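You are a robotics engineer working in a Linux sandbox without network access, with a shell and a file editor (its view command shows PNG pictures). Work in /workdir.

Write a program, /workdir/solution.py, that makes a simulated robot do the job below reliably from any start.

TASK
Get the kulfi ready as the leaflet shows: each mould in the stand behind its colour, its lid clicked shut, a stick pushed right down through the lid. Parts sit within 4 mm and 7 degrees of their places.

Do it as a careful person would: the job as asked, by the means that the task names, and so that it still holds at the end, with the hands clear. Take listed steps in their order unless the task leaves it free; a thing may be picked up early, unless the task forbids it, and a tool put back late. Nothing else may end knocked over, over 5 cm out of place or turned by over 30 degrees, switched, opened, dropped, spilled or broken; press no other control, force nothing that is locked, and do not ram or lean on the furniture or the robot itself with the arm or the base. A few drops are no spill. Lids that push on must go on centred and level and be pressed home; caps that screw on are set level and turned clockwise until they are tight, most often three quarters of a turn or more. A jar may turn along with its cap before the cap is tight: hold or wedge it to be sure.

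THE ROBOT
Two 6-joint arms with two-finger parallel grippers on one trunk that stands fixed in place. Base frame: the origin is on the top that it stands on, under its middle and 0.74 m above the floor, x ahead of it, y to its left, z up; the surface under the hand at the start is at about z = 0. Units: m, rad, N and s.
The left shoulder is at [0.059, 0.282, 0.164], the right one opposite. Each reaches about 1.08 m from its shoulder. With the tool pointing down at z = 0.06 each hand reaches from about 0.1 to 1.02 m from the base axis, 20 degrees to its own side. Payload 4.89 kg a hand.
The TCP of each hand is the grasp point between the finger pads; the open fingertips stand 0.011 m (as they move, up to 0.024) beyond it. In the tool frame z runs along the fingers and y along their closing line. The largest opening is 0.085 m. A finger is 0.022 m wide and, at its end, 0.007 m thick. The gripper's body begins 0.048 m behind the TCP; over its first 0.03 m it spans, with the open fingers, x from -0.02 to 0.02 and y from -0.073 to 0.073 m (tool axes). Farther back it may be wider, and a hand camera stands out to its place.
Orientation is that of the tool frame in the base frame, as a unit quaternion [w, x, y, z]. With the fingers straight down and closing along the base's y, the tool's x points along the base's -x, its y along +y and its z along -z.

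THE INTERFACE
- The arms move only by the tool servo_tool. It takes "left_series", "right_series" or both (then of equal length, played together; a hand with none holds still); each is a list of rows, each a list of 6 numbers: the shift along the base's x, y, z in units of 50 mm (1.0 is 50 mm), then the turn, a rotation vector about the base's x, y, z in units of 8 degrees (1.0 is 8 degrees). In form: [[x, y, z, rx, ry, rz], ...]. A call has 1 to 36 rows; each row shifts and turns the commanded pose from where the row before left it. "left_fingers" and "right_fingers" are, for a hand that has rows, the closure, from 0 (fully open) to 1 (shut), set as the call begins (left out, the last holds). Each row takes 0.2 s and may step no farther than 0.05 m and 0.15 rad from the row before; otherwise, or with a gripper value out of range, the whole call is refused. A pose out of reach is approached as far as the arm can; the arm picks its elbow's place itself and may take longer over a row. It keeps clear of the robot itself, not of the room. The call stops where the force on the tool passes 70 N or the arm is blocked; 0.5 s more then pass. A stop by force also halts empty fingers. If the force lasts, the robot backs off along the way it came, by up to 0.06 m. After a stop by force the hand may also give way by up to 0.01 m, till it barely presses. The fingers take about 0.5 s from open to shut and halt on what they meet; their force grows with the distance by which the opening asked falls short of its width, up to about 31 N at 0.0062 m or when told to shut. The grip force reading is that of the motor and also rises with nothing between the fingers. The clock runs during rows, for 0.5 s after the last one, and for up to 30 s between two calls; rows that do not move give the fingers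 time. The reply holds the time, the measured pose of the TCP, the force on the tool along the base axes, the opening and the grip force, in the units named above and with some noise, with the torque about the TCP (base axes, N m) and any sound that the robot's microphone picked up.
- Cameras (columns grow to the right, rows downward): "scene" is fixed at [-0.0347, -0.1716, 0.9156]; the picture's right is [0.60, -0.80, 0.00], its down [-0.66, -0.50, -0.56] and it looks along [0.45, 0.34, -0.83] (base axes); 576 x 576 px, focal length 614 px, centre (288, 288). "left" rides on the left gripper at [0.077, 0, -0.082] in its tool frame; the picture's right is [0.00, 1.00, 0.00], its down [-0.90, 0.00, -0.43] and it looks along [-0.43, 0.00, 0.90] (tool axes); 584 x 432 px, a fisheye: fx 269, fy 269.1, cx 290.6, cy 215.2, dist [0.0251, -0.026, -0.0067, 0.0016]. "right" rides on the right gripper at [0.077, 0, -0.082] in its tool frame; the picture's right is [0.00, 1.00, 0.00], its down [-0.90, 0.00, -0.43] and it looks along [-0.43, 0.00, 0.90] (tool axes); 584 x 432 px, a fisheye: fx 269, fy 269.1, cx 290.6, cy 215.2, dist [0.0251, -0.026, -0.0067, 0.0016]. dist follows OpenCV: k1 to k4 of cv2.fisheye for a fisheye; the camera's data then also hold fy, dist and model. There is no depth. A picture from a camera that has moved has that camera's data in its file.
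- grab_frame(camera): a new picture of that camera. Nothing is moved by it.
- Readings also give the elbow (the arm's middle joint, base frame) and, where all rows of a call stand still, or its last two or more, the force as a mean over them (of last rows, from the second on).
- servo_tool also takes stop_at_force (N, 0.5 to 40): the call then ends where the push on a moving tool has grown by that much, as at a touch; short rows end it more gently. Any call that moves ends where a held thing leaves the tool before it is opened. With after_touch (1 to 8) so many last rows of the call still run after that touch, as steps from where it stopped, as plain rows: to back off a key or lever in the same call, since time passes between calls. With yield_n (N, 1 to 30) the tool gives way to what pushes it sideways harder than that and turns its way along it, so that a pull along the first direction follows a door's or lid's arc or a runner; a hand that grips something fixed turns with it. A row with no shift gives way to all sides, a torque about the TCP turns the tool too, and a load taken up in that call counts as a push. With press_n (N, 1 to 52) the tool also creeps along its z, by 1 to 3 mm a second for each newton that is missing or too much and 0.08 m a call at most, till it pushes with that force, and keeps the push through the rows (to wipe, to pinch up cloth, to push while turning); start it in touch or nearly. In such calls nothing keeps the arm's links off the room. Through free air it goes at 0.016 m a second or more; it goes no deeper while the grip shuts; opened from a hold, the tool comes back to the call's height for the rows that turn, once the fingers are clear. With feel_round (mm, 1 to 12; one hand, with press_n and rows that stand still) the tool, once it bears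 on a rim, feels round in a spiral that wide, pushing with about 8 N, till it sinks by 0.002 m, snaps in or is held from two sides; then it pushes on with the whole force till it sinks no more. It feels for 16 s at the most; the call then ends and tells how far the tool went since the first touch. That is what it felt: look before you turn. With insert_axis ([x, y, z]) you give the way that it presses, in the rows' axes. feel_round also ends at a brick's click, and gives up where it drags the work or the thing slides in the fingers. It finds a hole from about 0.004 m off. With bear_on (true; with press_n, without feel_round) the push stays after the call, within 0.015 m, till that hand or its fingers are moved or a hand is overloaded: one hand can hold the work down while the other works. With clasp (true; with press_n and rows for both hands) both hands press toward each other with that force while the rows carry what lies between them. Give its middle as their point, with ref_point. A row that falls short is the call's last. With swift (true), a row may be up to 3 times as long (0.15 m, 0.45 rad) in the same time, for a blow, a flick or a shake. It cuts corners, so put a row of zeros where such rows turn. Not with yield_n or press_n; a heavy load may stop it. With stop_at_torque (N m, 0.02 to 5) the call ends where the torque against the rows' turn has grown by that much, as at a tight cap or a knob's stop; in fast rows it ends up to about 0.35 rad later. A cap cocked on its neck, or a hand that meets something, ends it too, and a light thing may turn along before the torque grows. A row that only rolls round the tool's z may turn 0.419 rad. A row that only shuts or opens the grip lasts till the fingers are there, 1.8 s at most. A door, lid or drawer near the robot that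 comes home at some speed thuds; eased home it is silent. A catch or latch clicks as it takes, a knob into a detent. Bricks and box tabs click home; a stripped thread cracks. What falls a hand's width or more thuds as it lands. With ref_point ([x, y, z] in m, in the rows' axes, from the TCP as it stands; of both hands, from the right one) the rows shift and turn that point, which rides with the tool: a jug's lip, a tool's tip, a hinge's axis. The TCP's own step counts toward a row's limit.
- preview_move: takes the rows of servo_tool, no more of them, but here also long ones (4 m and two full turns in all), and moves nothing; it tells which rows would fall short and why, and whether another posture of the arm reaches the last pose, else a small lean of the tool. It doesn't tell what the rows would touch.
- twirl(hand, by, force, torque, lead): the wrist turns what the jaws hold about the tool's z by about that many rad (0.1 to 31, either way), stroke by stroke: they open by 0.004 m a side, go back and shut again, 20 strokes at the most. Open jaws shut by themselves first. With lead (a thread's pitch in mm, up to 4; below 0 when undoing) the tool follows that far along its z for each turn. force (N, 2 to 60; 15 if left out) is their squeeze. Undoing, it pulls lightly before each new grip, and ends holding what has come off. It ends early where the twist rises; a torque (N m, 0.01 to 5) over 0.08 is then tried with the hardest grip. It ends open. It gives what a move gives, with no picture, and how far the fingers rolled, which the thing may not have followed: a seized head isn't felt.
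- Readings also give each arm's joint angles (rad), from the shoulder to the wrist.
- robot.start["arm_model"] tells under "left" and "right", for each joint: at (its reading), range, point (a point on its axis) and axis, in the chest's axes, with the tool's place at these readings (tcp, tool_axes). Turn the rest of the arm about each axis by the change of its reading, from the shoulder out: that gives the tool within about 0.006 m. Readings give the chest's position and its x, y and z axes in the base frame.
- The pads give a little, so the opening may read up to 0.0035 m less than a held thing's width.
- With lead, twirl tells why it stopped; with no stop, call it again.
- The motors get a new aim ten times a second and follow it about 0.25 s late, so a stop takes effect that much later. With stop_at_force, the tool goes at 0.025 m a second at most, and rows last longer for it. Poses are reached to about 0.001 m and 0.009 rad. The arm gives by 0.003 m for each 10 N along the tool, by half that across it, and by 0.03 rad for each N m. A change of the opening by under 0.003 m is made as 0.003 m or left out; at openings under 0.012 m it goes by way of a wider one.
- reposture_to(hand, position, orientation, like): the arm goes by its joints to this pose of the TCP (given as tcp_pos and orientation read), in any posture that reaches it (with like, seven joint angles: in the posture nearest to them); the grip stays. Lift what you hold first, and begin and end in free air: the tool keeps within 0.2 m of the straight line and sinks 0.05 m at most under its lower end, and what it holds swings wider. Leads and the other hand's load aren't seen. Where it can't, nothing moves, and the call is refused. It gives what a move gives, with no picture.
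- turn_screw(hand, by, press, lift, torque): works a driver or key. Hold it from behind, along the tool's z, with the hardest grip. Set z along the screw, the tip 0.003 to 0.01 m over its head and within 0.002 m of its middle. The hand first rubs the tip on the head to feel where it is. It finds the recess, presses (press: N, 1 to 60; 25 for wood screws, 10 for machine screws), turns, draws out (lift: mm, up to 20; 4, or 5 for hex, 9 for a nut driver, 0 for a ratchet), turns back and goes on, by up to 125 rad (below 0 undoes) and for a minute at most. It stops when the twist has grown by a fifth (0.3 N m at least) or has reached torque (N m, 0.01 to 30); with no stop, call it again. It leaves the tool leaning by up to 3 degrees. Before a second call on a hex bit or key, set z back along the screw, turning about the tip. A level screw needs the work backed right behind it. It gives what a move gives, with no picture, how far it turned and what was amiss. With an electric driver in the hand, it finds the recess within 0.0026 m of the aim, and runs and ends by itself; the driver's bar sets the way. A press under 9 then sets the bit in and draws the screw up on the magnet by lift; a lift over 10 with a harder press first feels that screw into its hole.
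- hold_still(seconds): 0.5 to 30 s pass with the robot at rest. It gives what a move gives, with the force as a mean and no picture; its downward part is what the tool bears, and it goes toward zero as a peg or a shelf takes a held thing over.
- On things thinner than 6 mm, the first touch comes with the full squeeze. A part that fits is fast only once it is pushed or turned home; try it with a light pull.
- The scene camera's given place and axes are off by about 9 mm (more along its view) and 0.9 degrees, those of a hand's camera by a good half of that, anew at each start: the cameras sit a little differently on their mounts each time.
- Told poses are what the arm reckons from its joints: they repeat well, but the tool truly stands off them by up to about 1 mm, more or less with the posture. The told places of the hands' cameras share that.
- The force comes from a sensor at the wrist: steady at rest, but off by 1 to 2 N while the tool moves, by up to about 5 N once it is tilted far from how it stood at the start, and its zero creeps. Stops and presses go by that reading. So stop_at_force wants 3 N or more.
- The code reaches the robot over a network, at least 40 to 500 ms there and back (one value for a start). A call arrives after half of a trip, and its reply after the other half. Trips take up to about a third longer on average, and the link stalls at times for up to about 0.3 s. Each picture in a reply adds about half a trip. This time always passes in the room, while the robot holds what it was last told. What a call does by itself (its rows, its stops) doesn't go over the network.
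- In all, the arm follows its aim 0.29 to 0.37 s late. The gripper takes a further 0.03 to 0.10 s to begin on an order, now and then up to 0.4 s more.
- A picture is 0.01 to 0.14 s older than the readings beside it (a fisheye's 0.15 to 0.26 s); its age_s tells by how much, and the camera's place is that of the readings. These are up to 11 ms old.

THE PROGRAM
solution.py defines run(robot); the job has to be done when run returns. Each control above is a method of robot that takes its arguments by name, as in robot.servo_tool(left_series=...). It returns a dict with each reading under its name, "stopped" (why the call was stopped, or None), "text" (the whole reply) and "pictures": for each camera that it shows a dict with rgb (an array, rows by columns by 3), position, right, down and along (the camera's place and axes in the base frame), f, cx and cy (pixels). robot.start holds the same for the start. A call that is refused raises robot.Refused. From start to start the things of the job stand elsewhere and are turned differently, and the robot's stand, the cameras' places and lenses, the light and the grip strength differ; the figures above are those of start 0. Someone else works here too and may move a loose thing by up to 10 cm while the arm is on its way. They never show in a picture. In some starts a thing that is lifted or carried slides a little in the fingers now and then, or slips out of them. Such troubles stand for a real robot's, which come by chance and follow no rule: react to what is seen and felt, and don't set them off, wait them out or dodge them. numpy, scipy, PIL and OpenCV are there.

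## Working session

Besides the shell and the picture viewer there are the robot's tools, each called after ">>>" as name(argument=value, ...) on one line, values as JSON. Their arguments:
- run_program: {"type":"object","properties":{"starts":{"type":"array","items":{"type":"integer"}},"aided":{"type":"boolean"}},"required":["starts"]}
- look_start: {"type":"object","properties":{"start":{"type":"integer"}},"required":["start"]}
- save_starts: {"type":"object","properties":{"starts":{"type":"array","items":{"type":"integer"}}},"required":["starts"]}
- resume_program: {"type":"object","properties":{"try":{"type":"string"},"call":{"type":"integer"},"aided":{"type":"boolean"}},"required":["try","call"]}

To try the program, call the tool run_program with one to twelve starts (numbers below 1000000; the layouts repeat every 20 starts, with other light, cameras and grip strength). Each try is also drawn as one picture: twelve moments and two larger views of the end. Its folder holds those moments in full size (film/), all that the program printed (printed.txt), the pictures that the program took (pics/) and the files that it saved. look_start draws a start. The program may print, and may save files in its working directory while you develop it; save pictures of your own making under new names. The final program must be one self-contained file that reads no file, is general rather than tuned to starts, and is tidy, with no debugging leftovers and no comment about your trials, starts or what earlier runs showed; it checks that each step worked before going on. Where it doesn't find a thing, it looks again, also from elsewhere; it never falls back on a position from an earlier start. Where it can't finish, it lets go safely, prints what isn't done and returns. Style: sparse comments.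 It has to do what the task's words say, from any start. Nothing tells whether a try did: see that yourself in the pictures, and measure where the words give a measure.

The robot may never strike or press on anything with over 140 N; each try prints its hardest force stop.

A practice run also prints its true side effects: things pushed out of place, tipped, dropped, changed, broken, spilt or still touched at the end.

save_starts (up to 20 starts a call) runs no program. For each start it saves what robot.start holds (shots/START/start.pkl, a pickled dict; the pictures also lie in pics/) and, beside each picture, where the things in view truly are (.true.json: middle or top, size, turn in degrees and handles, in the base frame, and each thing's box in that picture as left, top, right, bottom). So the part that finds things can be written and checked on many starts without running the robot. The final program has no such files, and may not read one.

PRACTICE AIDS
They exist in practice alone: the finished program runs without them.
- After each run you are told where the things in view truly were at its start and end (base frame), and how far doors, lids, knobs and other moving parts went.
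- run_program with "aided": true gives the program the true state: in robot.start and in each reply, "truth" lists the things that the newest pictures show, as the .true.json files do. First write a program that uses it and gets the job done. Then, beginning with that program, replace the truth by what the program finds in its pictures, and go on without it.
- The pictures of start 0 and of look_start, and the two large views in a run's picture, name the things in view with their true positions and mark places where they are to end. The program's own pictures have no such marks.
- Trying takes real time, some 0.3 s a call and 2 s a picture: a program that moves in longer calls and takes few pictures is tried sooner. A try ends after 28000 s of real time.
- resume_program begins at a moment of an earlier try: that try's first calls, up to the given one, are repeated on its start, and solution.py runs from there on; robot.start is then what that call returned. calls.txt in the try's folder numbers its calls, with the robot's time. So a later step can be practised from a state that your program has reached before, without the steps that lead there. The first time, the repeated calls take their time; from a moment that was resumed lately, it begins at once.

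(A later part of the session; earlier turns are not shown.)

```bash
cd /workdir && sed -n 1,330p src/50_job.py
```

```text
# ---------------------------------------------------------------- moving and looking

OVERVIEWS = np.array([(0.29, 0.13, 0.36), (0.33, 0.33, 0.36), (0.33, -0.08, 0.36)])
CALIBRATION_TOUR = [(0.02, 0, 0.27, 0), (0, -0.02, 0.16, -90), (0, 0.02, 0.16, 80), (0, 0, 0.11, 0),
                    (0.1, 0.05, 0.2, 25), (0.1, -0.05, 0.2, -25)]
SEARCH_CENTRES = np.array([(0.32, y, 0) for y in (-0.28, -0.05, 0.2, 0.45, 0.7)]
                          + [(0.14, 0.05, 0), (0.14, 0.72, 0), (0.52, 0.55, 0), (0.52, -0.22, 0)])
PARKED = (0.40, -0.27, 0.62)
WAY_OUT = 0.04 * AHEAD + 0.05 * UP
SAG = 0.015


def ways(start, goal):
    """Ways up, across and down, the plain and low ones first; the last kind slants away from the robot's body."""
    lifts = (0, 0.015, 0.03, 0.05, 0.075, 0.1, 0.14, 0.2, -0.04, -0.08, -0.12, -0.16, -0.2)
    for slanted, lift, bulge in product((False, True), lifts, (None, 0, 0.06)):
        height = max(start.position[2], goal.position[2]) + lift - slanted * WAY_OUT[2]
        ends = [pose.at_height(max(pose.position[2], height)) for pose in (start, goal)]
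        inner = [end.moved(WAY_OUT) for end in ends] if slanted else ends
        middle = Pose.of((inner[0].coordinates() + inner[1].coordinates()) / 2)
        outward = (inner[0].radius + inner[1].radius) / 2 - middle.radius + (bulge or 0)
        middle = middle.moved(outward * unit(at_height(middle.position - ARM_BASE, 0.0)))
        yield [ends[0], inner[0], *[middle] * (bulge is not None), inner[1], ends[1]], slanted


class Scout:
    """Gets the hand about and keeps the picture of the room up to date."""

    def __init__(self, robot):
        self.robot, self.arm, self.room = robot, Arm(robot, "left"), Room()
        self.mount, self.gain = np.zeros(6), np.ones(3)
        self.held = None

    def look(self):
        picture = self.robot.grab_frame(camera="left")["pictures"]["left"]
        return View(picture, self.mount, self.gain, self.arm.measured, self.arm.width)

    def reachable(self, *goals):
        high = goals[0].at_height(max(goals[0].position[2], 0.26))
        return self.arm.can_follow(goals[1:], [self.arm.pose.moved(WAY_OUT), high.moved(WAY_OUT), goals[0]])

    def plan_way(self, goal, margin=0.012):
        start, room, refusals = self.arm.pose, self.room, 0
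        tight = min(room.shoulder_room([start, goal]), 0.006) - 0.003
        for way, slanted in ways(start, goal):
            across = between(way[0], [way[0], *way], 0.015, 0.15)
            if min(pose.radius for pose in across) < min(start.radius, goal.radius, 0.28) - 0.01:
                continue
            sagged = [pose.moved(-UP * SAG) for pose in across] if self.held and margin > 0.01 else []
            clearance = room.clearance(across + sagged, max(self.arm.gap, self.arm.width), self.held)
            if clearance > min(margin, 0.004 if slanted else 1) and room.shoulder_room(across) > tight:
                way = [pose for last, pose in pairwise([start, *way, goal])
                       if np.abs(pose.coordinates() - last.coordinates()).max() > 1e-4] or [goal]
                if self.arm.can_follow(way):
                    return way
                refusals += 1
                if refusals == 3 and not self.reachable(goal):
                    break
        return None

    def travel(self, goal, **options):
        way = self.plan_way(goal, **options)
        if way is None:
            raise Setback("no clear way")
        self.arm.move(way)

    def look_from(self, pose):
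        self.travel(pose)
        return self.look()

    def views_round(self, centre, height):
        """Three pictures of a place, from as near above it as the arm can get, with the held part left out."""
        views = []
        for yaw in sorted((-90, 0, 90), key=lambda yaw: -yaw * self.arm.pose.coordinates()[6]):
            for share, z in ((0, height), (0, height + 0.05), (0.2, height + 0.03), (0.35, 0.25), (0.6, 0.3), (1, 0.36)):
                pose = pointing_down(at_height(centre + share * (OVERVIEWS[0] - centre), z), yaw)
                if self.room.room_at(pose, self.arm.gap, held=self.held) > 0.013 and (way := self.plan_way(pose)):
                    self.arm.move(way)
                    views.append(self.look().without([self.held.carried(self.arm.measured)] if self.held else []))
                    break
        if len(views) < 2:
            raise Setback("no way to look round")
        return views

    def prepare(self):
        other = Arm(self.robot, "right")
        other.move([other.pose.at_height(0.42), pointing_down(PARKED)])
        self.arm.move([self.arm.pose.at_height(0.38), pointing_down(at_height(OVERVIEWS[0], 0.38))])
        for place in OVERVIEWS:
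            overview = self.look_from(pointing_down(place))
            self.gain = white_balance(overview.picture["rgb"])
            overview.develop(self.gain)
            if views := self.calibrate(find_level_lids(overview)):
                break
        else:
            raise Setback("the lids can't be seen")
        overview.aim(self.mount)
        for place in (*OVERVIEWS[::-1], None):
            stand, moulds = fit_stand(overview, find_stand(overview)), find_standing_moulds(overview)
            if stand.score > 0.45:
                break
            if place is None:
                raise Setback("the stand can't be seen")
            overview = self.look_from(pointing_down(place))
        lids = find_level_lids(views[0])
        sticks = find_standing_sticks([views[0], *views[-2:]], square(np.mean([lid.top for lid in lids], 0), 0.2))
        self.room.stand = stand
        self.room.furnish(moulds, lids, strongest(sticks, 0.02, len(SLOTS)))

    def calibrate(self, lids):
        """Looks at the lids from all round to learn how the camera sits; returns the views if they agree."""
        if len(lids) < 4:
            return None
        centre = at_height(np.median([lid.top for lid in lids], 0), 0.0)
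        views = [self.look_from(pointing_down(centre + place[:3], place[3])) for place in CALIBRATION_TOUR]
        lids = find_level_lids(views[0])
        if len(lids) < 3:
            return None
        self.mount, support = calibrate(views, lids)
        return views if min(support) >= 2 else None

    def survey(self, centre, radius=0.2, height=0.2, kinds=SHAPES):
        """Finds anew what stands and lies round a place."""
        room = self.room
        views = self.views_round(centre, height)
        over_stand = radius > 0.1 and apart(centre, room.stand.middle) < 0.14
        if over_stand:
            self.find_stand_again(views)
        for kind in kinds:
            count = room.missing(kind) - (self.held is not None and self.held.kind == kind)
            if count <= 0:
                continue
            old = [part for part in room.of_kind(kind) if np.abs(part.middle - centre)[:2].max() < radius]
            expected = old + [Part(kind, room.stand.place(slot, SEATED_RIM_Z), shape=ABOVE_PLATE)
                              for slot in SLOTS if kind in COLOURS and room.stage[slot] == EMPTY]
            masked = [view.without([part for part in room.in_stand() if part.kind == kind]) for view in views]
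            found = find_parts(masked, square(centre, radius), kind, expected, room.can_rest)
            kept = [part for part in room.loose if (part not in old or not in_sight(masked, part))
                    and all(new.distance(part.middle) > (0.015 if part.kind == kind else 0) for new in found)]
            room.loose = [part for part in found if not room.adopt(part)] + kept
        room.drop_surplus(self.held)
        if over_stand:
            self.check_slots(views)
        return views

    def find_stand_again(self, views):
        room = self.room
        filled = [slot for slot in SLOTS if room.stage[slot] > EMPTY]
        fits = [fit_stand(view.without(room.in_stand()), room.stand, filled) for view in views]
        if max(stand.score for stand in fits) < 0.45:
            fits += [fit_stand(view, find_stand(view, room.stand.colours), filled) for view in views]
        best = max(fits, key=lambda stand: stand.score)
        if best.score > 0.4:
            room.stand = best

    def check_slots(self, views):
        """Sets a place of the stand back where the part that went in last is plainly missing."""
        room = self.room
        for slot in SLOTS:
            while room.stage[slot] in (MOULD_IN, LID_SHUT, DONE):
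                index = (MOULD_IN, LID_SHUT, DONE).index(room.stage[slot])
                part = room.finished(slot)[index]
                hidden = not in_sight(views, part) or any(other.distance(part.top) < 0.03 for other in room.loose)
                if hidden or fit(views, part, level(0.001)).score > 0.5 * part.sure:
                    break
                room.stage[slot] = (EMPTY, MOULD_IN, LID_SHUT)[index]

    def search(self, kind):
        """Looks all over the table till a part of that kind turns up that hasn't been tried in vain."""
        room, missing = self.room, self.room.missing(kind)
        for centre in sorted(SEARCH_CENTRES, key=lambda centre: apart(centre, self.arm.pose.position)):
            self.survey(centre)
            if room.missing(kind) < missing or any(not room.missed_near(part.top) for part in room.of_kind(kind)):
                return


# ---------------------------------------------------------------- picking up and putting down

class Picker(Scout):
    def __init__(self, robot):
        super().__init__(robot)
        self.well_held = False

    def plan_grasp(self, part, relay=True, most=300):
        def possible(grasp):
            pose = grasp_pose(grasp, grasp.part)
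            return self.reachable(hover_over(pose, 0.05, 0.45), pose.moved(UP * 0.05), pose, pose.moved(UP * 0.06),
                                  pose.moved(UP * 0.06 + WAY_OUT))

        options = [(cost + 1.5 * self.room.missed_near(*grasp_pose(grasp, grasp.part)), grasp)
                   for cost, grasp in grasp_options(part, relay)]
        return cheapest(options, lambda g: self.room.room_at(grasp_pose(g, g.part), g.gap, ignore=part), possible, most)

    def fetch(self, kind):
        """Picks up the handiest part of that kind."""
        parts = sorted(self.room.of_kind(kind), key=lambda part: (
            self.room.missed_near(part.top), part.tilt > 1, apart(part.top, self.room.stand.middle)))
        for part in parts:
            if grasp := self.plan_grasp(part):
                break
        else:
            self.survey(parts[0].middle)
            raise Setback(f"no {kind} can be gripped")
        views = []
        if not part.is_level or part.tilt > 90:
            views, old = self.survey(part.middle, 0.09, part.floor + 0.11, [kind]), part
            near = [part for part in self.room.of_kind(kind) if apart(part.middle, old.middle) < 0.03]
            part = min(near, key=lambda part: apart(part.middle, old.middle), default=None)
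            grasp = part and self.plan_grasp(part)
            if not grasp:
                self.room.misses.append(Pose(old.top, DOWN))
                raise Setback(f"the {kind} doesn't lie as it seemed to")
        self.room.loose[self.room.loose.index(part)] = grasp.part
        self.pick(grasp, views)

    def refit(self, views, part, spread, fresh):
        """The part as the pictures show it; one of the last so many has to show it clearly."""
        seen = fit(views, part, level(spread)) if part.is_level else fit_freely(views, part, 0.001)
        self.room.loose.remove(part)
        if max(seen_in([view], seen) for view in views[-fresh:]) < 0.8 * part.sure:
            raise Setback(f"the {part.kind} isn't where it was")
        self.room.loose.append(seen)
        return seen

    def pick(self, grasp, views):
        arm, part, kind = self.arm, grasp.part, grasp.part.kind
        pose = grasp_pose(grasp, part)
        clear = max(part.surface()[:, 2].max() + 0.04 - pose.position[2], 0.03)
        hovers = [hover_over(pose, clear, 0.45)]
        if kind == "stick" and part.is_level:
            hover = pose.moved(UP * (clear - 0.008))
            hovers = [hover.twisted(np.copysign(1.0, -hover.coordinates()[6])), hover]
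        arm.gap = grasp.gap
        self.room.misses.append(pose)
        views = views + [self.look_from(hover) for hover in hovers]
        part = self.refit(views, part, 0.003, len(hovers))
        pose = grasp_pose(grasp, part)
        self.travel(pose.moved(UP * (clear - 0.008)), margin=0.003)
        touched = self.lower_fingers(pose, kind)
        part = self.refit([*views, self.look()], part, 0.001, 2 * len(hovers) - 1)
        pose = grasp_pose(grasp, part)
        if not touched and np.linalg.norm(pose.position - arm.measured.position) > 0.0012:
            self.lower_fingers(pose, kind)
        arm.fingers(0.0)
        if abs(arm.width - grasp.width) > 0.002 + 0.08 * grasp.width:
            raise Setback(f"the fingers didn't shut on the {kind}")
        self.room.loose.remove(part)
        self.room.misses.pop()
        held = part.relative(arm.measured)
        axis = held.axis if abs(held.axis[1]) > 0.7 else unit(held.axis * [1, 0, 1])
        self.held = Part(kind, (held.top - held.axis * grasp.depth) * [1, 0, 1] + axis * grasp.depth, axis)
        self.well_held = grasp.depth == GRIPS[kind].depth and (kind != "lid" or part.tilt < 0.1)
        arm.move([arm.pose.moved(UP * (0.04 if kind == "stick" else 0.02))], 0.012)

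    def lower_fingers(self, pose, kind):
        """Brings the open fingers round a part; returns whether they came down on what it lies on."""
        if not self.arm.feel(pose, 5):
            return False
        if self.arm.measured.position[2] - pose.position[2] > 0.003 + 0.3 * SHAPES[kind].top_radius:
            raise Setback("something is in the fingers' way")
        self.arm.move([self.arm.pose.at_height(self.arm.measured.position[2] + 0.0007)])
        return True

    def check_grip(self):
        if self.arm.width < min(self.held.shape.foot_radius, 0.01) - 0.0005:
            raise Setback(f"the {self.held.kind} has slipped out")

    def release(self, height):
        self.arm.fingers(min(self.arm.width + 0.014, OPEN))
        self.held = None
        self.arm.move([self.arm.pose.moved(UP * height)], 0.02)

    def rests(self):
        """The held part at rest on a board, as upright as can be, each with a cost and the hand's pose."""
        held, axis = self.held, DOWN @ self.held.axis
        for tilt, side in product(REST_TILTS[held.kind], (0, np.pi)):
            rotation = turn(swing(axis, tipped(tilt, np.arctan2(axis[1], axis[0]) + side))) @ DOWN
            if slant(rotation) > MOST_SLANT + 5 or (side and tilt % 180 == 0):
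                continue
            for spot, yaw in product(self.room.spots, np.radians(range(0, 360, 30))):
                turned = turn(UP * yaw) @ rotation
                part = resting(held.kind, spot, turned @ held.axis)
                pose = off_the_floor(Pose(part.top - turned @ held.top, turned), part, self.arm.width, OPEN)
                crowd = min([0.08] + [thing.distance(part.middle) for thing in (self.room.holder, *self.room.loose) if thing])
                rank = REST_TILTS[held.kind].index(tilt)
                yield 10 * rank + awkwardness(pose) + 3 * apart(spot, self.arm.pose.position) - 30 * crowd, (part, pose)

    def put_down(self):
        """Sets the held part down where it can be gripped better."""
        def possible(rest):
            part, pose = rest
            return (self.reachable(pose.moved(UP * 0.06 + WAY_OUT), pose.moved(UP * 0.06), pose)
                    and self.plan_grasp(part, part.tilt > 100, 8))

        gap = min(self.arm.width + 0.014, OPEN)
        rest = cheapest(self.rests(), lambda r: self.room.room_at(r[1], gap, held=self.held), possible, 80)
        if rest is None:
            raise Setback(f"there's nowhere to put the {self.held.kind} down")
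        part, pose = rest
        self.travel(pose.moved(UP * 0.035), margin=0.005)
        self.check_grip()
        self.arm.feel(pose.moved(-UP * 0.006), 4, 0.002)
        self.room.loose.append(part)
        self.release(0.06)


# ---------------------------------------------------------------- the job

STICK_RISE = 0.02
GOALS = {**dict.fromkeys(COLOURS, (SEATED_RIM_Z, 0.06, 0.0)), "lid": (SHUT_LID_Z, 0.035, 0.7),
         "stick": (SUNK_STICK_Z + STICK_RISE, SHUT_LID_Z + STICK.length + 0.035 - SUNK_STICK_Z - STICK_RISE, 0.0)}
PATIENCE = 12
LEFT_UNDONE = ("no mould", "no lid", "its lid isn't shut", "no stick", "its stick isn't right down")


class Job(Picker):
    def __init__(self, robot):
        super().__init__(robot)
        self.slot, self.failures, self.patience = None, Counter(), dict.fromkeys(SHAPES, PATIENCE)

    def holding(self, top, rotation):
        """The hand's pose that puts the top of the held part there, upright, with the least turn from that rotation."""
        rotation = turn(swing(rotation @ self.held.axis, UP)) @ rotation
        return Pose(top - rotation @ self.held.top, rotation)

    def plan_placing(self, slot):
        """The poses for a look at the place and for letting the held part go there; None if there are none."""
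        z, height, share = GOALS[self.held.kind]
```

```bash
cd /workdir && sed -n 330,600p src/50_job.py; cat src/90_dev.py; cat dev/extra.py dev/drops.json
```

```text
        z, height, share = GOALS[self.held.kind]
        top, gap = self.room.stand.place(slot, z), self.arm.width + 0.014
        upright = self.holding(top, DOWN).rotation
        if slant(upright) > MOST_SLANT + 8:
            return None
        poses = [self.holding(top, turn(UP * np.radians(yaw)) @ upright) for yaw in range(0, 360, 15)]
        pose = cheapest([(awkwardness(p), p) for p in poses],
                        lambda p: min(self.room.room_at(p, gap, slot=slot),
                                      self.room.clearance([hover_over(p, height, share)], gap, self.held) - 0.008),
                        lambda p: self.reachable(hover_over(p, height, share), p.moved(UP * height), p))
        return pose and (hover_over(pose, height, share), pose)

    def lid_has_slid(self, view):
        """Whether the held lid's outline shows plainly elsewhere than where it was gripped."""
        x, y, z = view.pose.rotation.T
        lid = self.held.carried(view.pose)
        lid.kind = "outline"
        seen = fit([view], lid, [x * 0.002, z * 0.002], [y * 0.07, x * 0.04], 0.006)
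        shift = np.abs(view.project(seen.surface()) - view.project(lid.surface())).mean()
        return shift > 1.8 and seen.score > 1.25 * seen_in([view], lid)

    def seat_mould(self, slot, view, pose):
        room = self.room
        filled = [s for s in SLOTS if room.stage[s] > EMPTY]
        stand = fit_stand(view.without([self.held.carried(view.pose), *room.in_stand()]), room.stand, filled)
        if stand.score > 0.35:
            room.stand = stand
        elif not self.failures[slot]:
            raise Setback("the stand isn't where it was")
        pose = self.holding(room.stand.place(slot, SEATED_RIM_Z), pose.rotation)
        self.travel(pose.at_height(view.pose.position[2]), margin=0.003)
        self.arm.feel(pose.moved(-UP * 0.008), 5)
        self.check_grip()
        if self.held.carried(self.arm.measured).top[2] > SEATED_RIM_Z + 0.028:
            self.well_held = False
            raise Setback("the mould doesn't go into the stand")
        room.stage[slot] = MOULD_IN
        self.release(0.045)
        view = self.look_from(hover_over(pose, 0.055 if slant(pose.rotation) < 35 else 0.1, 0.45))
        seen = fit([view], room.finished(slot)[0], level(0.002))
        if seen.score < 0.35 or apart(seen.top, room.stand.place(slot, 0)) > 0.004:
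            room.stage[slot] = EMPTY
            raise Setback("the mould doesn't stand in its place")

    def set_lid(self, slot, view, pose):
        room, arm = self.room, self.arm
        if self.lid_has_slid(view):
            self.well_held = False
            return
        view = view.without([self.held.carried(view.pose)])
        mould = fit([view], room.finished(slot)[0], level(0.002))
        if mould.score < 0.35:
            raise Setback("the mould isn't where it was")
        pose = self.holding(at_height(rim_middle(view, mould.top), SHUT_LID_Z), pose.rotation)
        self.travel(pose.moved(UP * 0.015), margin=0.001)
        arm.snapped = False
        if touched := arm.feel(pose.moved(UP * 0.005), 3, 0.0012):
            arm.feel_round(0.004, 12)
        else:
            touched = arm.feel(pose.moved(-UP * 0.006), 6)
        self.check_grip()
        if not arm.snapped and (not touched or self.held.carried(arm.measured).top[2] > SHUT_LID_Z + 0.005):
            self.well_held = False
            raise Setback("the lid doesn't go over the rim")
        if not arm.snapped:
            arm.push(26)
        room.stage[slot] = LID_ON
        self.release(0.035)
        if arm.snapped:
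            room.stage[slot] = LID_SHUT

    def point_at(self, slot, z, height):
        """Brings the shut fingertips that high over a place; returns the pose in which they would be at z."""
        top = self.room.stand.place(slot, z)
        rotations = [turn(UP * np.radians(yaw)) @ DOWN for yaw in range(0, 360, 15)]
        poses = [Pose(top - rotation[:, 2] * fingertip(0.0), rotation) for rotation in rotations]
        pose = cheapest([(awkwardness(p), p) for p in poses], lambda p: self.room.room_at(p, 0.0, slot=slot),
                        lambda p: self.reachable(p.moved(UP * height), p))
        if pose is None:
            raise Setback("no way to press")
        self.arm.gap = 0.0
        self.travel(pose.moved(UP * height), margin=0.003)
        return pose

    def press_lid(self, slot):
        arm, pose = self.arm, self.point_at(slot, SHUT_LID_Z, 0.02)
        arm.snapped, lowest = False, np.inf
        if arm.feel(pose.moved(-UP * 0.006), 5) and arm.measured.position[2] < pose.position[2] + 0.012:
            for force in (32, 44, 56):
                if not arm.snapped:
                    lowest = arm.push(force)
        shut = arm.snapped or lowest < pose.position[2] + 0.0015
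        self.room.stage[slot] = LID_SHUT if shut else MOULD_IN
        if not shut:
            raise Setback("the lid doesn't click shut")
        arm.move([pose.moved(UP * 0.02)])

    def sight_foot(self, view, z):
        """Where the held stick's foot shows, given its height."""
        ray = stick_end(view, self.held.carried(view.pose))
        if ray is None:
            raise Setback("the stick's foot can't be seen")
        return view.meet(ray, z)

    def correct_stick(self, foot, pose):
        """Takes it that the stick has turned about the pads and slid along itself till its foot is there."""
        pads = UP * (fingertip(0.005) - GRIPS["stick"].from_tip)
        pinch = self.held.top - self.held.axis * ((self.held.top - pads) @ self.held.axis)
        axis = unit(pose.position + pose.rotation @ pinch - foot)
        self.held = Part("stick", foot + axis * STICK.length, axis).relative(pose)

    def probe(self, point, reach):
        """Lowers the stick's foot on to a point of a lid; returns where it shows and how much too low it got."""
        arm = self.arm
        pose = self.holding(point + UP * STICK.length, arm.pose.rotation)
        arm.move([arm.pose.at_height(max(arm.pose.position[2], pose.position[2] + 0.01)), pose.moved(UP * reach)], 0.01)
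        touched = arm.feel(pose.moved(-UP * reach), 4, 0.002)
        self.check_grip()
        return self.sight_foot(self.look(), SHUT_LID_Z), pose.position[2] - arm.measured.position[2], touched

    def set_stick(self, slot, view, pose):
        room, arm = self.room, self.arm
        stick = self.held.carried(view.pose)
        lid = fit([view.without([stick])], room.finished(slot)[1], level(0.002))
        hole = lid_hole(view, lid.top)
        if lid.score < 0.4 or hole is None:
            raise Setback("the lid isn't where it was")
        self.correct_stick(self.sight_foot(view, stick.foot[2]), view.pose)
        # a touch beside the hole tells just how far the stick stands out of the fingers
        for side in (0.01, -0.01, 0.013):
            foot, _, touched = self.probe(hole + side * view.pose.rotation[:, 1], 0.018)
            if touched:
                self.correct_stick(foot, arm.measured)
                if 0.006 < apart(foot, hole) < 0.022:
                    break
        else:
            raise Setback("the stick doesn't meet the lid")
        for miss in (0, 0, 0.002, -0.002, 0.0035, -0.0035):
            foot, sunk, _ = self.probe(hole + miss * unit(at_height(view.eye - hole, 0.0)), 0.008)
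            if sunk > 0.002 and apart(foot, hole) < 0.007:
                break
            if sunk < 0.002:
                self.correct_stick(foot, arm.measured)
        else:
            raise Setback("the stick doesn't find the hole")
        above_lid = GOALS["stick"][0] - STICK.length - SHUT_LID_Z
        arm.feel(arm.pose.moved(UP * (above_lid + sunk)), 30)
        room.stage[slot] = STICK_IN
        self.release(0.08)

    def press_stick(self, slot):
        arm, pose = self.arm, self.point_at(slot, SUNK_STICK_Z, 0.068)
        arm.feel(pose.moved(-UP * 0.012), 25 + 7 * min(self.failures[slot], 2))
        if arm.measured.position[2] < pose.position[2] - 0.008:
            self.room.stage[slot] = LID_SHUT
            raise Setback("there is no stick to press")
        if arm.measured.position[2] > pose.position[2] + 0.003:
            raise Setback("the stick isn't right down")
        self.room.stage[slot] = DONE
        arm.move([pose.moved(UP * 0.02)])

    def next_slots(self):
        """The places to work on, best first: all moulds come before the lids, and these before the sticks."""
        room = self.room
        slots = [slot for slot in SLOTS if room.stage[slot] < DONE and self.patience[room.wanted(slot)] > 0]
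        step = min(((room.stage[slot] + 1) // 2 for slot in slots), default=0)
        return sorted((slot for slot in slots if (room.stage[slot] + 1) // 2 == step), key=lambda slot: (
            self.held is not None and room.wanted(slot) != self.held.kind,
            -self.patience[room.wanted(slot)], self.failures[slot], -room.stage[slot],
            room.stand.colours.index(slot[0]) != 1))

    def advance(self, slots):
        """Takes the next step at one of the places; returns whether that brought the job on."""
        room, slot = self.room, slots[0]
        kind, before = room.wanted(slot), sum(room.stage.values())
        self.slot = slot
        if not self.held and room.stage[slot] in (LID_ON, STICK_IN):
            (self.press_lid if kind == "lid" else self.press_stick)(slot)
            return True
        if not self.held:
            if not room.of_kind(kind) or self.patience[kind] == PATIENCE // 2:
                self.search(kind)
            if not room.of_kind(kind):
                self.patience[kind] -= PATIENCE // 2
                return sum(room.stage.values()) > before
            self.fetch(kind)
        for self.slot in slots:
            if (self.well_held and room.wanted(self.slot) == self.held.kind and room.stage[self.slot] not in (LID_ON, STICK_IN)
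                    and (poses := self.plan_placing(self.slot))):
                view = self.look_from(poses[0])
                self.check_grip()
                {"lid": self.set_lid, "stick": self.set_stick}.get(kind, self.seat_mould)(self.slot, view, poses[1])
                break
        else:
            self.put_down()
        return sum(room.stage.values()) > before

    def back_off(self):
        """Frees the hand after a setback and finds out whether it still holds its part."""
        arm = self.arm
        if self.held:
            arm.fingers(0.0)
            if arm.width < min(self.held.shape.foot_radius, 0.01) - 0.0005:
                self.held = None
        if not self.held:
            arm.fingers(min(arm.width + 0.014, OPEN))
        if arm.pose.position[2] < 0.2:
            arm.play(between(arm.pose, [arm.pose.moved(UP * 0.05)], 0.015, 0.1))
        arm.pose = arm.measured

    def work(self):
        self.prepare()
        checked, trouble = False, False
        for _ in range(20 * len(SLOTS)):
            slots = self.next_slots()
            if checked and not slots:
                break
            kind = self.room.wanted(slots[0]) if slots else "stick"
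            try:
                if trouble:
                    trouble = False
                    self.back_off()
                    self.survey(self.arm.pose.position)
                elif not slots:
                    self.survey(self.room.stand.middle, height=0.24, kinds=())
                    checked = True
                elif self.advance(slots):
                    self.patience[kind], self.failures[self.slot], checked = PATIENCE, 0, False
                else:
                    self.patience[kind] -= 1
            except Setback as why:
                print("setback:", why)
                self.patience[kind] -= 1
                self.failures[self.slot] += 1
                trouble = True

    def leave(self):
        """Puts down what the hand still holds and takes the hand clear."""
        for step in (self.back_off, self.put_down, lambda: self.travel(pointing_down(OVERVIEWS[0]))):
            try:
                if self.held or step != self.put_down:
                    step()
            except Setback as why:
                print("setback:", why)


def run(robot):
    job = Job(robot)
    try:
        job.work()
    except Setback as why:
        print("can't go on:", why)
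    job.leave()
    undone = [f"{colour} place {row + 1}: {LEFT_UNDONE[stage]}" for (colour, row), stage in job.room.stage.items() if stage < DONE]
    print("not done: " + "; ".join(undone) if undone else "all six are ready")


# DEV LOGGING
import pickle as _pk, time as _t, functools as _ft, traceback as _tb
_LOG = open('log.txt', 'w', buffering=1); _shots = []; _state = {'truth': None, 'n': 0, 'clock': 0, 'limit': 1300}
def _f(v):
    if isinstance(v, Part): return '%s[%s %s s%.2f]' % (v.kind, _f(v.top), 'L' if v.is_level and v.tilt < 1 else 't%.0f/%.0f' % (v.tilt, np.degrees(np.arctan2(v.axis[1], v.axis[0]))), v.score)
    if isinstance(v, Stand): return 'Stand[%.1f %.1f %.1f s%.2f]' % (v.pose[0]*1e3, v.pose[1]*1e3, np.degrees(v.pose[2]), v.score)
    if isinstance(v, Pose): c = v.coordinates(); return 'P[%s lean%.0f,%.0f tw%.0f]' % (_f(v.position), *np.degrees(c[3:5]), np.degrees(c[6]))
    if isinstance(v, View): return 'V%d' % getattr(v, 'n', -1)
    if isinstance(v, Grasp): return 'G[%s lean%.0f d%.0f gap%.0f]' % (_f(grasp_pose(v, v.part)), np.degrees(np.arccos(-v.part.axis @ v.rotation[:, 2]*0.99999)), v.depth*1e3, v.gap*1e3)
    if isinstance(v, np.ndarray): return '(' + ' '.join('%.1f' % (x * 1e3) for x in v.ravel()[:9]) + ')'
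    if isinstance(v, (list, tuple)): return '[' + ', '.join(_f(x) for x in v) + ']'
    if isinstance(v, float): return '%.4g' % v
    return str(v)
def _log(*a): print(*a, file=_LOG)
_depth = [0]
def _trace(owner, name, args=True, enter=False):
    fn = owner[name] if isinstance(owner, dict) else getattr(owner, name)
    @_ft.wraps(fn)
    def w(*a, **k):
        shown = a if isinstance(owner, dict) else a[1:]
        if enter: _log('>>', name, _f(shown), 'call', _state['n'])
        quiet = _depth[0] > 0
        if not enter: _depth[0] += 1
        t0 = _t.process_time()
        try: r = fn(*a, **k)
        except Setback as e:
            if enter: _log('!!', name, e)
            raise
        finally:
            if not enter: _depth[0] -= 1
        dt = _t.process_time() - t0
        if not quiet and (not enter or r is not None): _log('   ', name, _f(shown[:args]) if args else '', '->', _f(r), '%.1fs' % dt if dt > 0.7 else '')
        return r
    if isinstance(owner, dict): owner[name] = w
    else: setattr(owner, name, w)
for _n in [n for n in ('fit', 'fit_stand', 'fit_freely', 'lid_hole', 'stick_end', 'find_stand', 'find_level_lids', 'find_parts', 'find_standing_moulds', 'find_standing_sticks', 'find_lying', 'find_loose', 'calibrate', 'rim_middle') if n in globals()]: _trace(globals(), _n, 0 if _n == 'find_parts' else 2)
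for _n in ('prepare', 'survey', 'search', 'check_slots', 'fetch', 'pick', 'put_down', 'seat_mould', 'set_lid', 'press_lid', 'set_stick', 'press_stick', 'back_off', 'leave'): _trace(Job, _n, 0, True)
for _n in ('plan_grasp', 'plan_placing', 'lid_has_slid'): _trace(Job, _n, 1)
_trace(Job, 'probe', 0, True)
class _Spy:
    def __init__(s, r): s._r = r; s.start = r.start; s.Refused = r.Refused
    def __getattr__(s, n):
        def call(**k):
            d = getattr(s._r, n)(**k); _state['n'] += 1
            if n == 'servo_tool' and 'left_series' in k:
                _log('      #%d t%.0f rows%d %s -> %s w%.1f g%.0f F%s %s %s' % (_state['n'], d['clock'], len(k['left_series']), {a: b for a, b in k.items() if not a.startswith('left_')} or '', _f(np.array(d['left_tcp_pos'])), d['left_grip_width'] * 1e3, d['left_grip_force'], d['left_contact_force'], (d['stopped'] or '')[:70], d.get('heard') or ''))
            if n == 'preview_move' and 'left hand would fall short' in d: _log('      preview', len(k['left_series']), str(d['left hand would fall short'])[:150])
            if n == 'servo_tool' and 'short' in d['text']: _log('      text', d['text'][:300].replace('\n', ' '))
            if n == 'grab_frame': _state['truth'] = d.get('truth')
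            _state['clock'] = d.get('clock', _state['clock'])
            return d
        return call
_look0 = Job.look
def _look(self):
    v = _look0(self); v.n = len(_shots)
    pic = dict(v.picture); pic['png'] = cv2.imencode('.png', pic.pop('rgb'))[1].tobytes()
    _shots.append(dict(pic=pic, tcp=v.pose.position, R=v.pose.rotation, w=v.gap, mount=self.mount, gain=self.gain, truth=_state['truth'], call=_state['n'],
                       held=self.held and (self.held.kind, self.held.top, self.held.axis), stand=self.room.stand and self.room.stand.pose, stage=dict(self.room.stage)))
    near = sorted(_state['truth'] or [], key=lambda t: np.linalg.norm(np.array(t['centre']) - v.pose.position))[:2]
    _log('    LOOK V%d' % v.n, _f(v.pose), 'held', _f(self.held), ' | '.join('%s %s t%s z%s' % (t['name'], t['centre'], t.get('tilt'), t.get('foot_top_z')) for t in near))
    return v
Job.look = _look
import os as _os
_states = {}
def _plain(o):
    if isinstance(o, Part): return ('Part', o.kind, o.top, o.axis, o.score, tuple(o.shape))
    if isinstance(o, Stand): return ('Stand', o.pose, o.colours, o.score)
    if isinstance(o, Box): return ('Box', *o.pose, o.half, o.height)
    if isinstance(o, Pose): return ('Pose', *o)
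    if isinstance(o, list): return [_plain(x) for x in o]
    if isinstance(o, dict): return {k: _plain(x) for k, x in o.items()}
    return o
def _rich(o):
    if isinstance(o, tuple) and o and isinstance(o[0], str) and o[0] == 'Part': return Part(*o[1:5], Shape(*o[5]))
    if isinstance(o, tuple) and o and isinstance(o[0], str) and o[0] in ('Part', 'Stand', 'Box', 'Pose'): return globals()[o[0]](*o[1:])
    if isinstance(o, list): return [_rich(x) for x in o]
    if isinstance(o, dict): return {k: _rich(x) for k, x in o.items()}
    return o
def _keep(name):
    fn = getattr(Job, name)
    def w(self, *a, **k):
        _states[_state['n']] = dict(mount=self.mount, gain=self.gain, held=_plain(self.held), gap=self.arm.gap, well=self.well_held, room=_plain(vars(self.room)))
        return fn(self, *a, **k)
    setattr(Job, name, w)
for _n in ('advance', 'survey'): _keep(_n)
_adv0 = Job.advance
def _adv(self, slots):
    _log('== ADVANCE call', _state['n'], slots[0], ''.join(str(x) for x in self.room.stage.values()), 'held', _f(self.held), list(self.patience.values()))
    try: return _adv0(self, slots)
    except Setback as e: _log('!!!', e); raise
Job.advance = _adv
_prepare0 = Job.prepare
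def _prepare(self):
    if self.robot.start['clock'] < 1: return _prepare0(self)
    run, call = open('/workdir/dev/resume.txt').read().split()
    st = _pk.load(open('/workdir/runs/%s/states.pkl' % run, 'rb'))[int(call)]
    self.mount, self.gain, self.held, self.arm.gap = st['mount'], st['gain'], _rich(st['held']), st['gap']
    vars(self.room).update(_rich(st['room'])); self.well_held = st['well']
Job.prepare = _prepare
_next0 = Job.next_slots
def _next(self):
    if _state['clock'] - self.robot.start['clock'] > _state['limit']: raise Setback('DEV LIMIT')
    return _next0(self)
Job.next_slots = _next
if _os.path.exists('/workdir/dev/extra.py'): exec(open('/workdir/dev/extra.py').read())
_run0 = run
def run(robot):
    try: _run0(_Spy(robot))
    except BaseException: _log(_tb.format_exc()); raise
    finally: _pk.dump(_states, open('states.pkl', 'wb')); _pk.dump(_shots, open('shots.pkl', 'wb')); _log('cpu', _t.process_time())
import json as _json
_cfg = _json.load(open('/workdir/dev/drops.json'))
_state['limit'] = _cfg['limit']
_rng = [None]; _dropped = Counter()
_travel0 = Job.travel
def _travel(self, goal, **o):
    if _rng[0] is None: _rng[0] = np.random.default_rng(int(abs(self.mount[0]) * 1e8) + _cfg['seed'])
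    rng = _rng[0]
    if self.held and not o and apart(goal.position, self.arm.pose.position) > 0.08 and not getattr(self, '_in_survey', 0):
        group = 'mould' if self.held.kind in COLOURS else self.held.kind
        if _dropped[group] < _cfg['most'] and not _dropped[self.slot, group] and rng.random() < _cfg[group]:
            way = self.plan_way(goal)
            if way:
                _dropped[group] += 1; _dropped[self.slot, group] += 1
                poses, start = [], self.arm.pose
                for g in way: poses += between(start, [g], 0.04, 0.13) + [g]; start = g
                k = int(rng.integers(1, len(poses) - 1))
                self.arm.play(poses[:k])
                _log('!!! INJECT DROP', self.held.kind, _f(self.held.carried(self.arm.measured)))
                self.arm.gap = min(self.arm.width + 0.008, OPEN)
                self.arm.play(poses[k:k + 2])
                self.arm.fingers(0.0)
                raise Setback('injected drop of ' + self.held.kind)
    return _travel0(self, goal, **o)
Job.travel = _travel
{"limit": 2200, "seed": 0, "most": 3, "mould": 0.5, "lid": 0.5, "stick": 0.5}
```

```bash
cd /workdir && cat src/20_vision.py | sed -n 1,300p
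```

```text
# ---------------------------------------------------------------- pictures

class View:
    """A picture of the hand camera, white-balanced, with the camera's pose corrected by the mount's error."""

    def __init__(self, picture, mount, gain, pose, gap):
        self.picture, self.pose, self.gap = picture, pose, gap
        self.told = Rotation.from_matrix(np.array([picture[k] for k in ("right", "down", "along")]).T).as_matrix()
        self.focal = np.array([picture["f"], picture["fy"]])
        self.centre = np.array([picture["cx"], picture["cy"]])
        self.aim(mount)
        self.develop(gain)

    def aim(self, mount):
        self.eye = self.picture["position"] + self.told @ mount[:3]
        self.axes = self.told @ turn(mount[3:])

    def develop(self, gain):
        raw = self.picture["rgb"].astype(np.float32) * np.float32(gain / 255)
        self.rgb = cv2.GaussianBlur(raw, (0, 0), 0.7)
        self.tints = {}
        self.free = np.zeros(raw.shape[:2], np.float32)
        cv2.circle(self.free, tuple(int(c) for c in self.centre), int(1.04 * self.focal[0]), 1.0, -1)
        for (low, high), side in product(finger_blocks(self.gap), (1, -1)):
            corners = np.array(list(product(*zip(low - 0.001, high + 0.001)))) * [1, side, 1]
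            self.cover(self.pose.position + corners @ self.pose.rotation.T)
        body = np.array(list(product((-0.03, 0.04), (-0.04, 0.04), (-0.1, -0.075))))
        self.cover(self.pose.position + body @ self.pose.rotation.T)
        outward = heading(self.pose.arm_plane() - np.pi / 2)
        housing = Part("stick", ARM_BASE + UP * SHOULDER_Z + outward * HOUSING.length, outward, shape=HOUSING)
        for a, b in pairwise(housing.surface(24).reshape(-1, 24, 3)):
            self.cover(np.r_[a, b])

    def cover(self, points):
        cv2.fillConvexPoly(self.free, cv2.convexHull(self.project(points).round().astype(np.int32)), 0.0)

    def without(self, parts):
        """This view with the pixels of the given parts left out."""
        view = object.__new__(View)
        view.__dict__.update(self.__dict__, free=self.free.copy())
        for part in parts:
            view.cover(part.surface(24))
        view.free = cv2.erode(view.free, np.ones((3, 3)))
        return view

    def project(self, points):
        local = (points - self.eye) @ self.axes
        radius = np.hypot(local[..., 0], local[..., 1]) + 1e-9
        angle = np.minimum(np.arctan2(radius, local[..., 2]), 1.4)
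        bent = angle * np.polyval([*self.picture["dist"][::-1], 1.0], angle * angle)
        return local[..., :2] * (bent / radius)[..., None] * self.focal + self.centre

    @staticmethod
    def pixels(image, uv):
        flat = np.ascontiguousarray(uv, np.float32).reshape(-1, 2)
        padded = np.pad(flat, ((0, -len(flat) % 1024), (0, 0))).reshape(-1, 1024, 2)
        values = cv2.remap(image, padded, None, cv2.INTER_LINEAR)
        return values.reshape(-1, *image.shape[2:])[:len(flat)].reshape(uv.shape[:-1] + image.shape[2:])

    def meet(self, ray, z):
        return self.eye + ray * (z - self.eye[2]) / ray[2]

    def sample(self, image, points):
        return self.pixels(image, self.project(points))

    def tint(self, kind):
        """How much each pixel looks like that kind of part, from 0 to 1."""
        if kind not in self.tints:
            hue, saturation, value = cv2.split(cv2.cvtColor(cv2.GaussianBlur(self.rgb, (0, 0), 0.7), cv2.COLOR_RGB2HSV))
            if kind == "lid":
                tint = ramp(saturation, 0.3, 0.08) * ramp(value, 0.12, 0.3)
            else:
                middle, full, none, pale, rich = TINTS[kind]
                tint = ramp(np.abs((hue - middle + 180) % 360 - 180), none, full)
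                tint *= ramp(saturation, pale, rich) * ramp(value, 0.02, 0.06)
            self.tints[kind] = tint.astype(np.float32)
        return self.tints[kind]

    def step(self, uv, normals, reach):
        """The strength of the colour step across an outline, from 0 to 1."""
        a, b = self.pixels(self.rgb, uv + reach * normals), self.pixels(self.rgb, uv - reach * normals)
        change = np.linalg.norm(a - b, axis=-1) / (0.15 + np.linalg.norm(a + b, axis=-1) / 2)
        return change / (change + 0.12 * np.sqrt(reach))


# hue's middle, its full and its outer half-width, the saturations at which it starts and fully counts
TINTS = {"green": (100, 28, 48, 0.08, 0.2), "orange": (30, 9, 17, 0.38, 0.7), "pink": (332, 15, 24, 0.1, 0.22),
         "stick": (35, 8, 16, 0.2, 0.4)}


def white_balance(rgb):
    """The gain that makes the palest things in a picture grey."""
    pixels = rgb.reshape(-1, 3).astype(float)
    pixels = pixels[(pixels.max(1) < 250) & (pixels.min(1) > 20)]
    white = pixels[pixels[:, 2] >= np.percentile(pixels[:, 2], 95)].mean(0)
    return white.mean() / white


def maximise(score, start, spread, rounds=10, count=160):
    """Cross-entropy search for the best parameters near the start; score rates a batch of them."""
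    random = np.random.default_rng(0)
    mean, covariance = np.array(start, float), np.diag(np.square(spread))
    for _ in range(rounds):
        trials = mean + random.standard_normal((count, len(mean))) @ np.linalg.cholesky(covariance).T
        trials[0] = mean
        best = trials[np.argsort(-score(trials))[:count // 8]]
        weights = np.linspace(2, 0.1, len(best))
        weights /= weights.sum()
        covariance = 0.2 * covariance + 0.8 * (best - mean).T * weights @ (best - mean)
        mean = weights @ best
    return mean


def weighted(values, weights):
    return (values * weights).sum(-1) / (weights.sum(-1) + 1e-9)


def outline(view, shape, tops, axes, count=32):
    """Pixels, outward normals and weights of the silhouette and of the inner edges, for a batch of poses."""
    top_radius, foot_radius, length, lip = shape
    sight = view.eye - tops
    above = (sight * axes).sum(-1, keepdims=True)
    across = sight - above * axes
    near = unit(across + 1e-7)
    side = np.cross(axes, near)
    cone = (top_radius + (top_radius - foot_radius) / length * above) / np.linalg.norm(across + 1e-7, axis=-1)[:, None]
    limit = np.arccos(np.clip(cone, -1, 1))
    angle = (np.arange(count) + 0.5) * 2 * np.pi / count - np.pi
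    ring = np.cos(angle)[:, None] * near[:, None] + np.sin(angle)[:, None] * side[:, None]
    wall = np.abs(angle) < limit
    feet = tops - length * axes
    pieces = []
    for centres, radius, inset, faces in ((tops, top_radius, lip, above > 0), (feet, foot_radius, 0, above < -length)):
        uv = view.project(centres[:, None] + (radius - inset * (wall & faces))[..., None] * ring)
        pieces.append((uv, (np.roll(uv, -1, 1) - np.roll(uv, 1, 1)) / 2, wall ^ faces, wall & faces))
    share = np.linspace(0.1, 0.9, 3 + int(count * length / 0.4))[:, None]
    for sign in (1, -1):
        out = np.cos(limit) * near + sign * np.sin(limit) * side
        uv = view.project((tops + top_radius * out)[:, None] * share + (feet + foot_radius * out)[:, None] * (1 - share))
        shown = np.broadcast_to(np.abs(cone) < 1, uv.shape[:2])
        pieces.append((uv, np.gradient(uv, axis=1), shown, np.zeros_like(shown)))
    uv, tangents, outer, inner = (np.concatenate(p, 1) for p in zip(*pieces))
    lengths = np.linalg.norm(tangents, axis=-1) + 1e-9
    normals = tangents[..., ::-1] * [1, -1] / lengths[..., None]
    normals *= np.sign(((uv - view.project((tops + feet) / 2)[:, None]) * normals).sum(-1, keepdims=True))
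    return uv, normals, lengths * outer, lengths * inner


def rate_outline(view, kind, shape, tops, axes, reach, count):
    """How well each pose fits the picture by its edges and its colour's border, and how much of it is in view."""
    uv, normals, outer, inner = outline(view, shape, tops, axes, count)
    free = view.pixels(view.free, uv)
    score = weighted(view.step(uv, normals, reach), (outer + inner) * free)
    if kind in COLOURS:
        tint, share = view.tint(kind), min(0.15 * reach, 0.6)
        border = view.pixels(tint, uv - (reach + 0.5) * normals) - view.pixels(tint, uv + (reach + 0.5) * normals)
        score = (1 - share) * score + share * weighted(border, outer * free)
    elif kind == "lid":
        score = 0.6 * score + rate_lid_face(view, tops, axes)
    return score, weighted(free, outer)


def rate_lid_face(view, tops, axes):
    """How well a lid's face shows: white, with a dark hole, and with a bright rim only from below."""
    side = unit(np.cross(axes, [0.6, 0.7, 0.39]))
    x, y, _ = heading(np.arange(8) * np.pi / 4).T[..., None]
    ring = x * side[:, None] + y * np.cross(axes, side)[:, None]
    facing = (unit(view.eye - tops) * axes).sum(1)
    holes, faces = (tops - depth * axes for depth in (LID_HOLE_DEPTH, LID.length * (facing[:, None] < 0)))
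    uv = view.project(np.stack([holes[:, None] + 0 * ring, holes[:, None] + 0.008 * ring,
                                faces[:, None] + 0.018 * ring, faces[:, None] + 0.022 * ring]))
    hole, round_hole, inside, rim = view.pixels(view.rgb, uv).mean(-1) + 0.01
    free = view.pixels(view.free, uv)
    dark = ramp(1 - hole[:, 0] / np.sort(round_hole, 1)[:, 2], 0, 1)
    hollow = weighted(ramp(rim / inside, 0.97, 1.1) - 0.5, free[3]) * -np.sign(facing) + 0.5
    white = weighted(view.pixels(view.tint("lid"), uv[2]), free[2])
    shown = free[0, :, 0] * ramp(np.abs(facing), 0.15, 0.45)
    return 0.1 + shown * (0.28 * dark + 0.12 * hollow - 0.1) - 0.3 * ramp(white, 0.9, 0.2)


def streak(view, points, axes):
    """How much a thin bamboo-coloured line along the axes shows at the points; and whether they show."""
    side = unit(np.cross(points - view.eye, axes)) * 0.005
    uv = view.project(points)
    shift = view.project(points + side) - uv
    colours = np.array([view.pixels(view.rgb, uv + s * shift) for s in (0, 1, -1)])
    middle, left, right = colours
    ridge = np.sqrt(np.maximum(((middle - left) * (middle - right)).sum(-1), 0))
    ridge /= 0.1 + np.linalg.norm(middle, axis=-1)
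    yellow = colours @ np.float32([-0.6, 1.6, -1]) / (colours[..., 0] + 0.05)
    bamboo = view.pixels(view.tint("stick"), uv) * ramp(yellow[0] - yellow[1:].max(0), -0.005, 0.03)
    return ridge / (ridge + 0.08) * bamboo, view.pixels(view.free, uv)


def rate_streak(view, tops, axes):
    """The same for sticks; the foot of an upright one is taken to be hidden."""
    upright = axes[:, 2:] > 0.9
    drops = np.linspace(0.003, np.where(upright, 0.075, STICK.length - 0.003)[:, 0], 14).T
    drops = np.c_[drops, np.tile([-0.004, -0.01, STICK.length + 0.004, STICK.length + 0.01], (len(tops), 1))]
    line, free = streak(view, tops[:, None] - drops[..., None] * axes[:, None], axes[:, None])
    beyond = (line * free)[:, 14:] * np.where(upright, [1, 1, 0, 0], 1)
    return weighted(line[:, :14], free[:, :14]) - 0.1 * beyond.sum(1), free[:, :14].mean(1)


def rate(views, kind, tops, axes, reach=2.0, count=40, shape=None):
    """How well each pose fits the views that show it."""
    axes = np.broadcast_to(axes, tops.shape)
    scores, shown = np.array([rate_streak(view, tops, axes) if kind == "stick" else
                              rate_outline(view, kind, shape or SHAPES[kind], tops, axes, reach, count)
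                              for view in views]).transpose(1, 0, 2)
    shown = ramp(shown, 0.15, 0.4)
    mean = (scores * shown).sum(0) / np.maximum(shown.sum(0), min(len(views), 2))
    return (2 * mean + np.minimum(np.where(shown > 0.9, scores, 1).min(0), mean)) / 3


def seen_in(views, part):
    return rate(views, part.kind, part.top[None], part.axis, shape=part.shape)[0]


def fit(views, part, moves, tilts=(), pivot=0.0):
    """Refits a part; it may have made the moves, and the tilts about a point that far under its top."""
    moves, tilts = np.reshape(moves, (-1, 3)), np.reshape(tilts, (-1, 3))

    def poses(x):
        axes = Rotation.from_rotvec(x[:, len(moves):] @ tilts).apply(part.axis)
        return part.top + x[:, :len(moves)] @ moves + pivot * (axes - part.axis), axes

    def score(x, reach):
        return rate(views, part.kind, *poses(x), reach, shape=part.shape)

    size = len(moves) + len(tilts)
    x = maximise(lambda x: score(x, 2.5) - 0.002 * (x ** 2).sum(1), np.zeros(size), np.ones(size), 2 + size)
    x = maximise(lambda x: score(x, 1.0), x, np.full(size, 0.2), 3 + size)[None]
    tops, axes = poses(x)
    return Part(part.kind, tops[0], axes[0], float(score(x, 2.0)[0]), part.shape)


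def fit_freely(views, part, spread):
    side = unit(np.cross(part.axis, [0.6, 0.7, 0.39]))
    tilts = np.array([side, np.cross(part.axis, side)]) * spread / max(part.shape.length / 2, 0.024)
    return fit(views, part, np.eye(3) * spread, tilts, part.shape.length / 2)


def in_sight(views, part):
    return sum(view.sample(view.free, part.surface()).mean() > 0.6 for view in views) >= 2


def square(centre, radius):
    return np.array([centre[:2] - radius, centre[:2] + radius])


def level(size):
    return np.eye(3)[:2] * size


def strongest(parts, spacing, most, lever=0.0):
    """The best parts that differ by the spacing; with a lever, their axes count too."""
    kept = []
    for part in sorted(parts, key=lambda p: -p.score):
        if len(kept) < most and all(apart(part.middle, other.middle) + lever * np.linalg.norm(part.axis - other.axis)
                                    > spacing for other in kept):
            kept.append(part)
    return kept


# ---------------------------------------------------------------- the stand

def find_stand(view, colours=None):
    """The stand by its three labels in a row and by the grey plate behind them."""
    step = 0.003
    points = grid(*WORK_AREA, step, PLATE_Z)
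    uv = view.project(points)
    free = view.pixels(view.free, uv)
    maps = {kind: cv2.blur(view.pixels(view.tint(kind), uv) * free, (3, 3)) for kind in (*COLOURS, "lid")}
    plate = [(x, y) for x in (-0.112, -0.0375, 0.0375, 0.112) for y in (-0.045, -0.02, 0.009, 0.04, 0.07)]
    plate += [(x, -0.05) for x in COLUMNS]

    def mean_at(image, local, yaw):
        shifts = on_plate(np.array([[0, 0, yaw]]), np.array(local))[0, :, :2] / step
        return np.mean([np.roll(image, (-round(i), -round(j)), (0, 1)) for i, j in shifts], 0)

    best = Stand(np.zeros(3), COLOURS, -1.0)
    for yaw in np.radians(np.arange(0, 360, 4)):
        grey = mean_at(maps["lid"], plate, yaw)
        labels = {}
        for order in [colours] if colours else permutations(COLOURS):
            for kind, x in zip(order, COLUMNS):
                if (kind, x) not in labels:
                    strip = [(x + d, LABEL_ROW) for d in (-0.027, -0.009, 0.009, 0.027)]
                    labels[kind, x] = mean_at(maps[kind], strip, yaw)
            total = np.cbrt(np.prod([labels[key] + 0.02 for key in zip(order, COLUMNS)], 0)) * grey
            i, j = np.unravel_index(total.argmax(), total.shape)
            if total[i, j] > best.score:
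                best = Stand([*points[i, j, :2], yaw], order, float(total[i, j]))
    return best


def stand_edges(empty):
```

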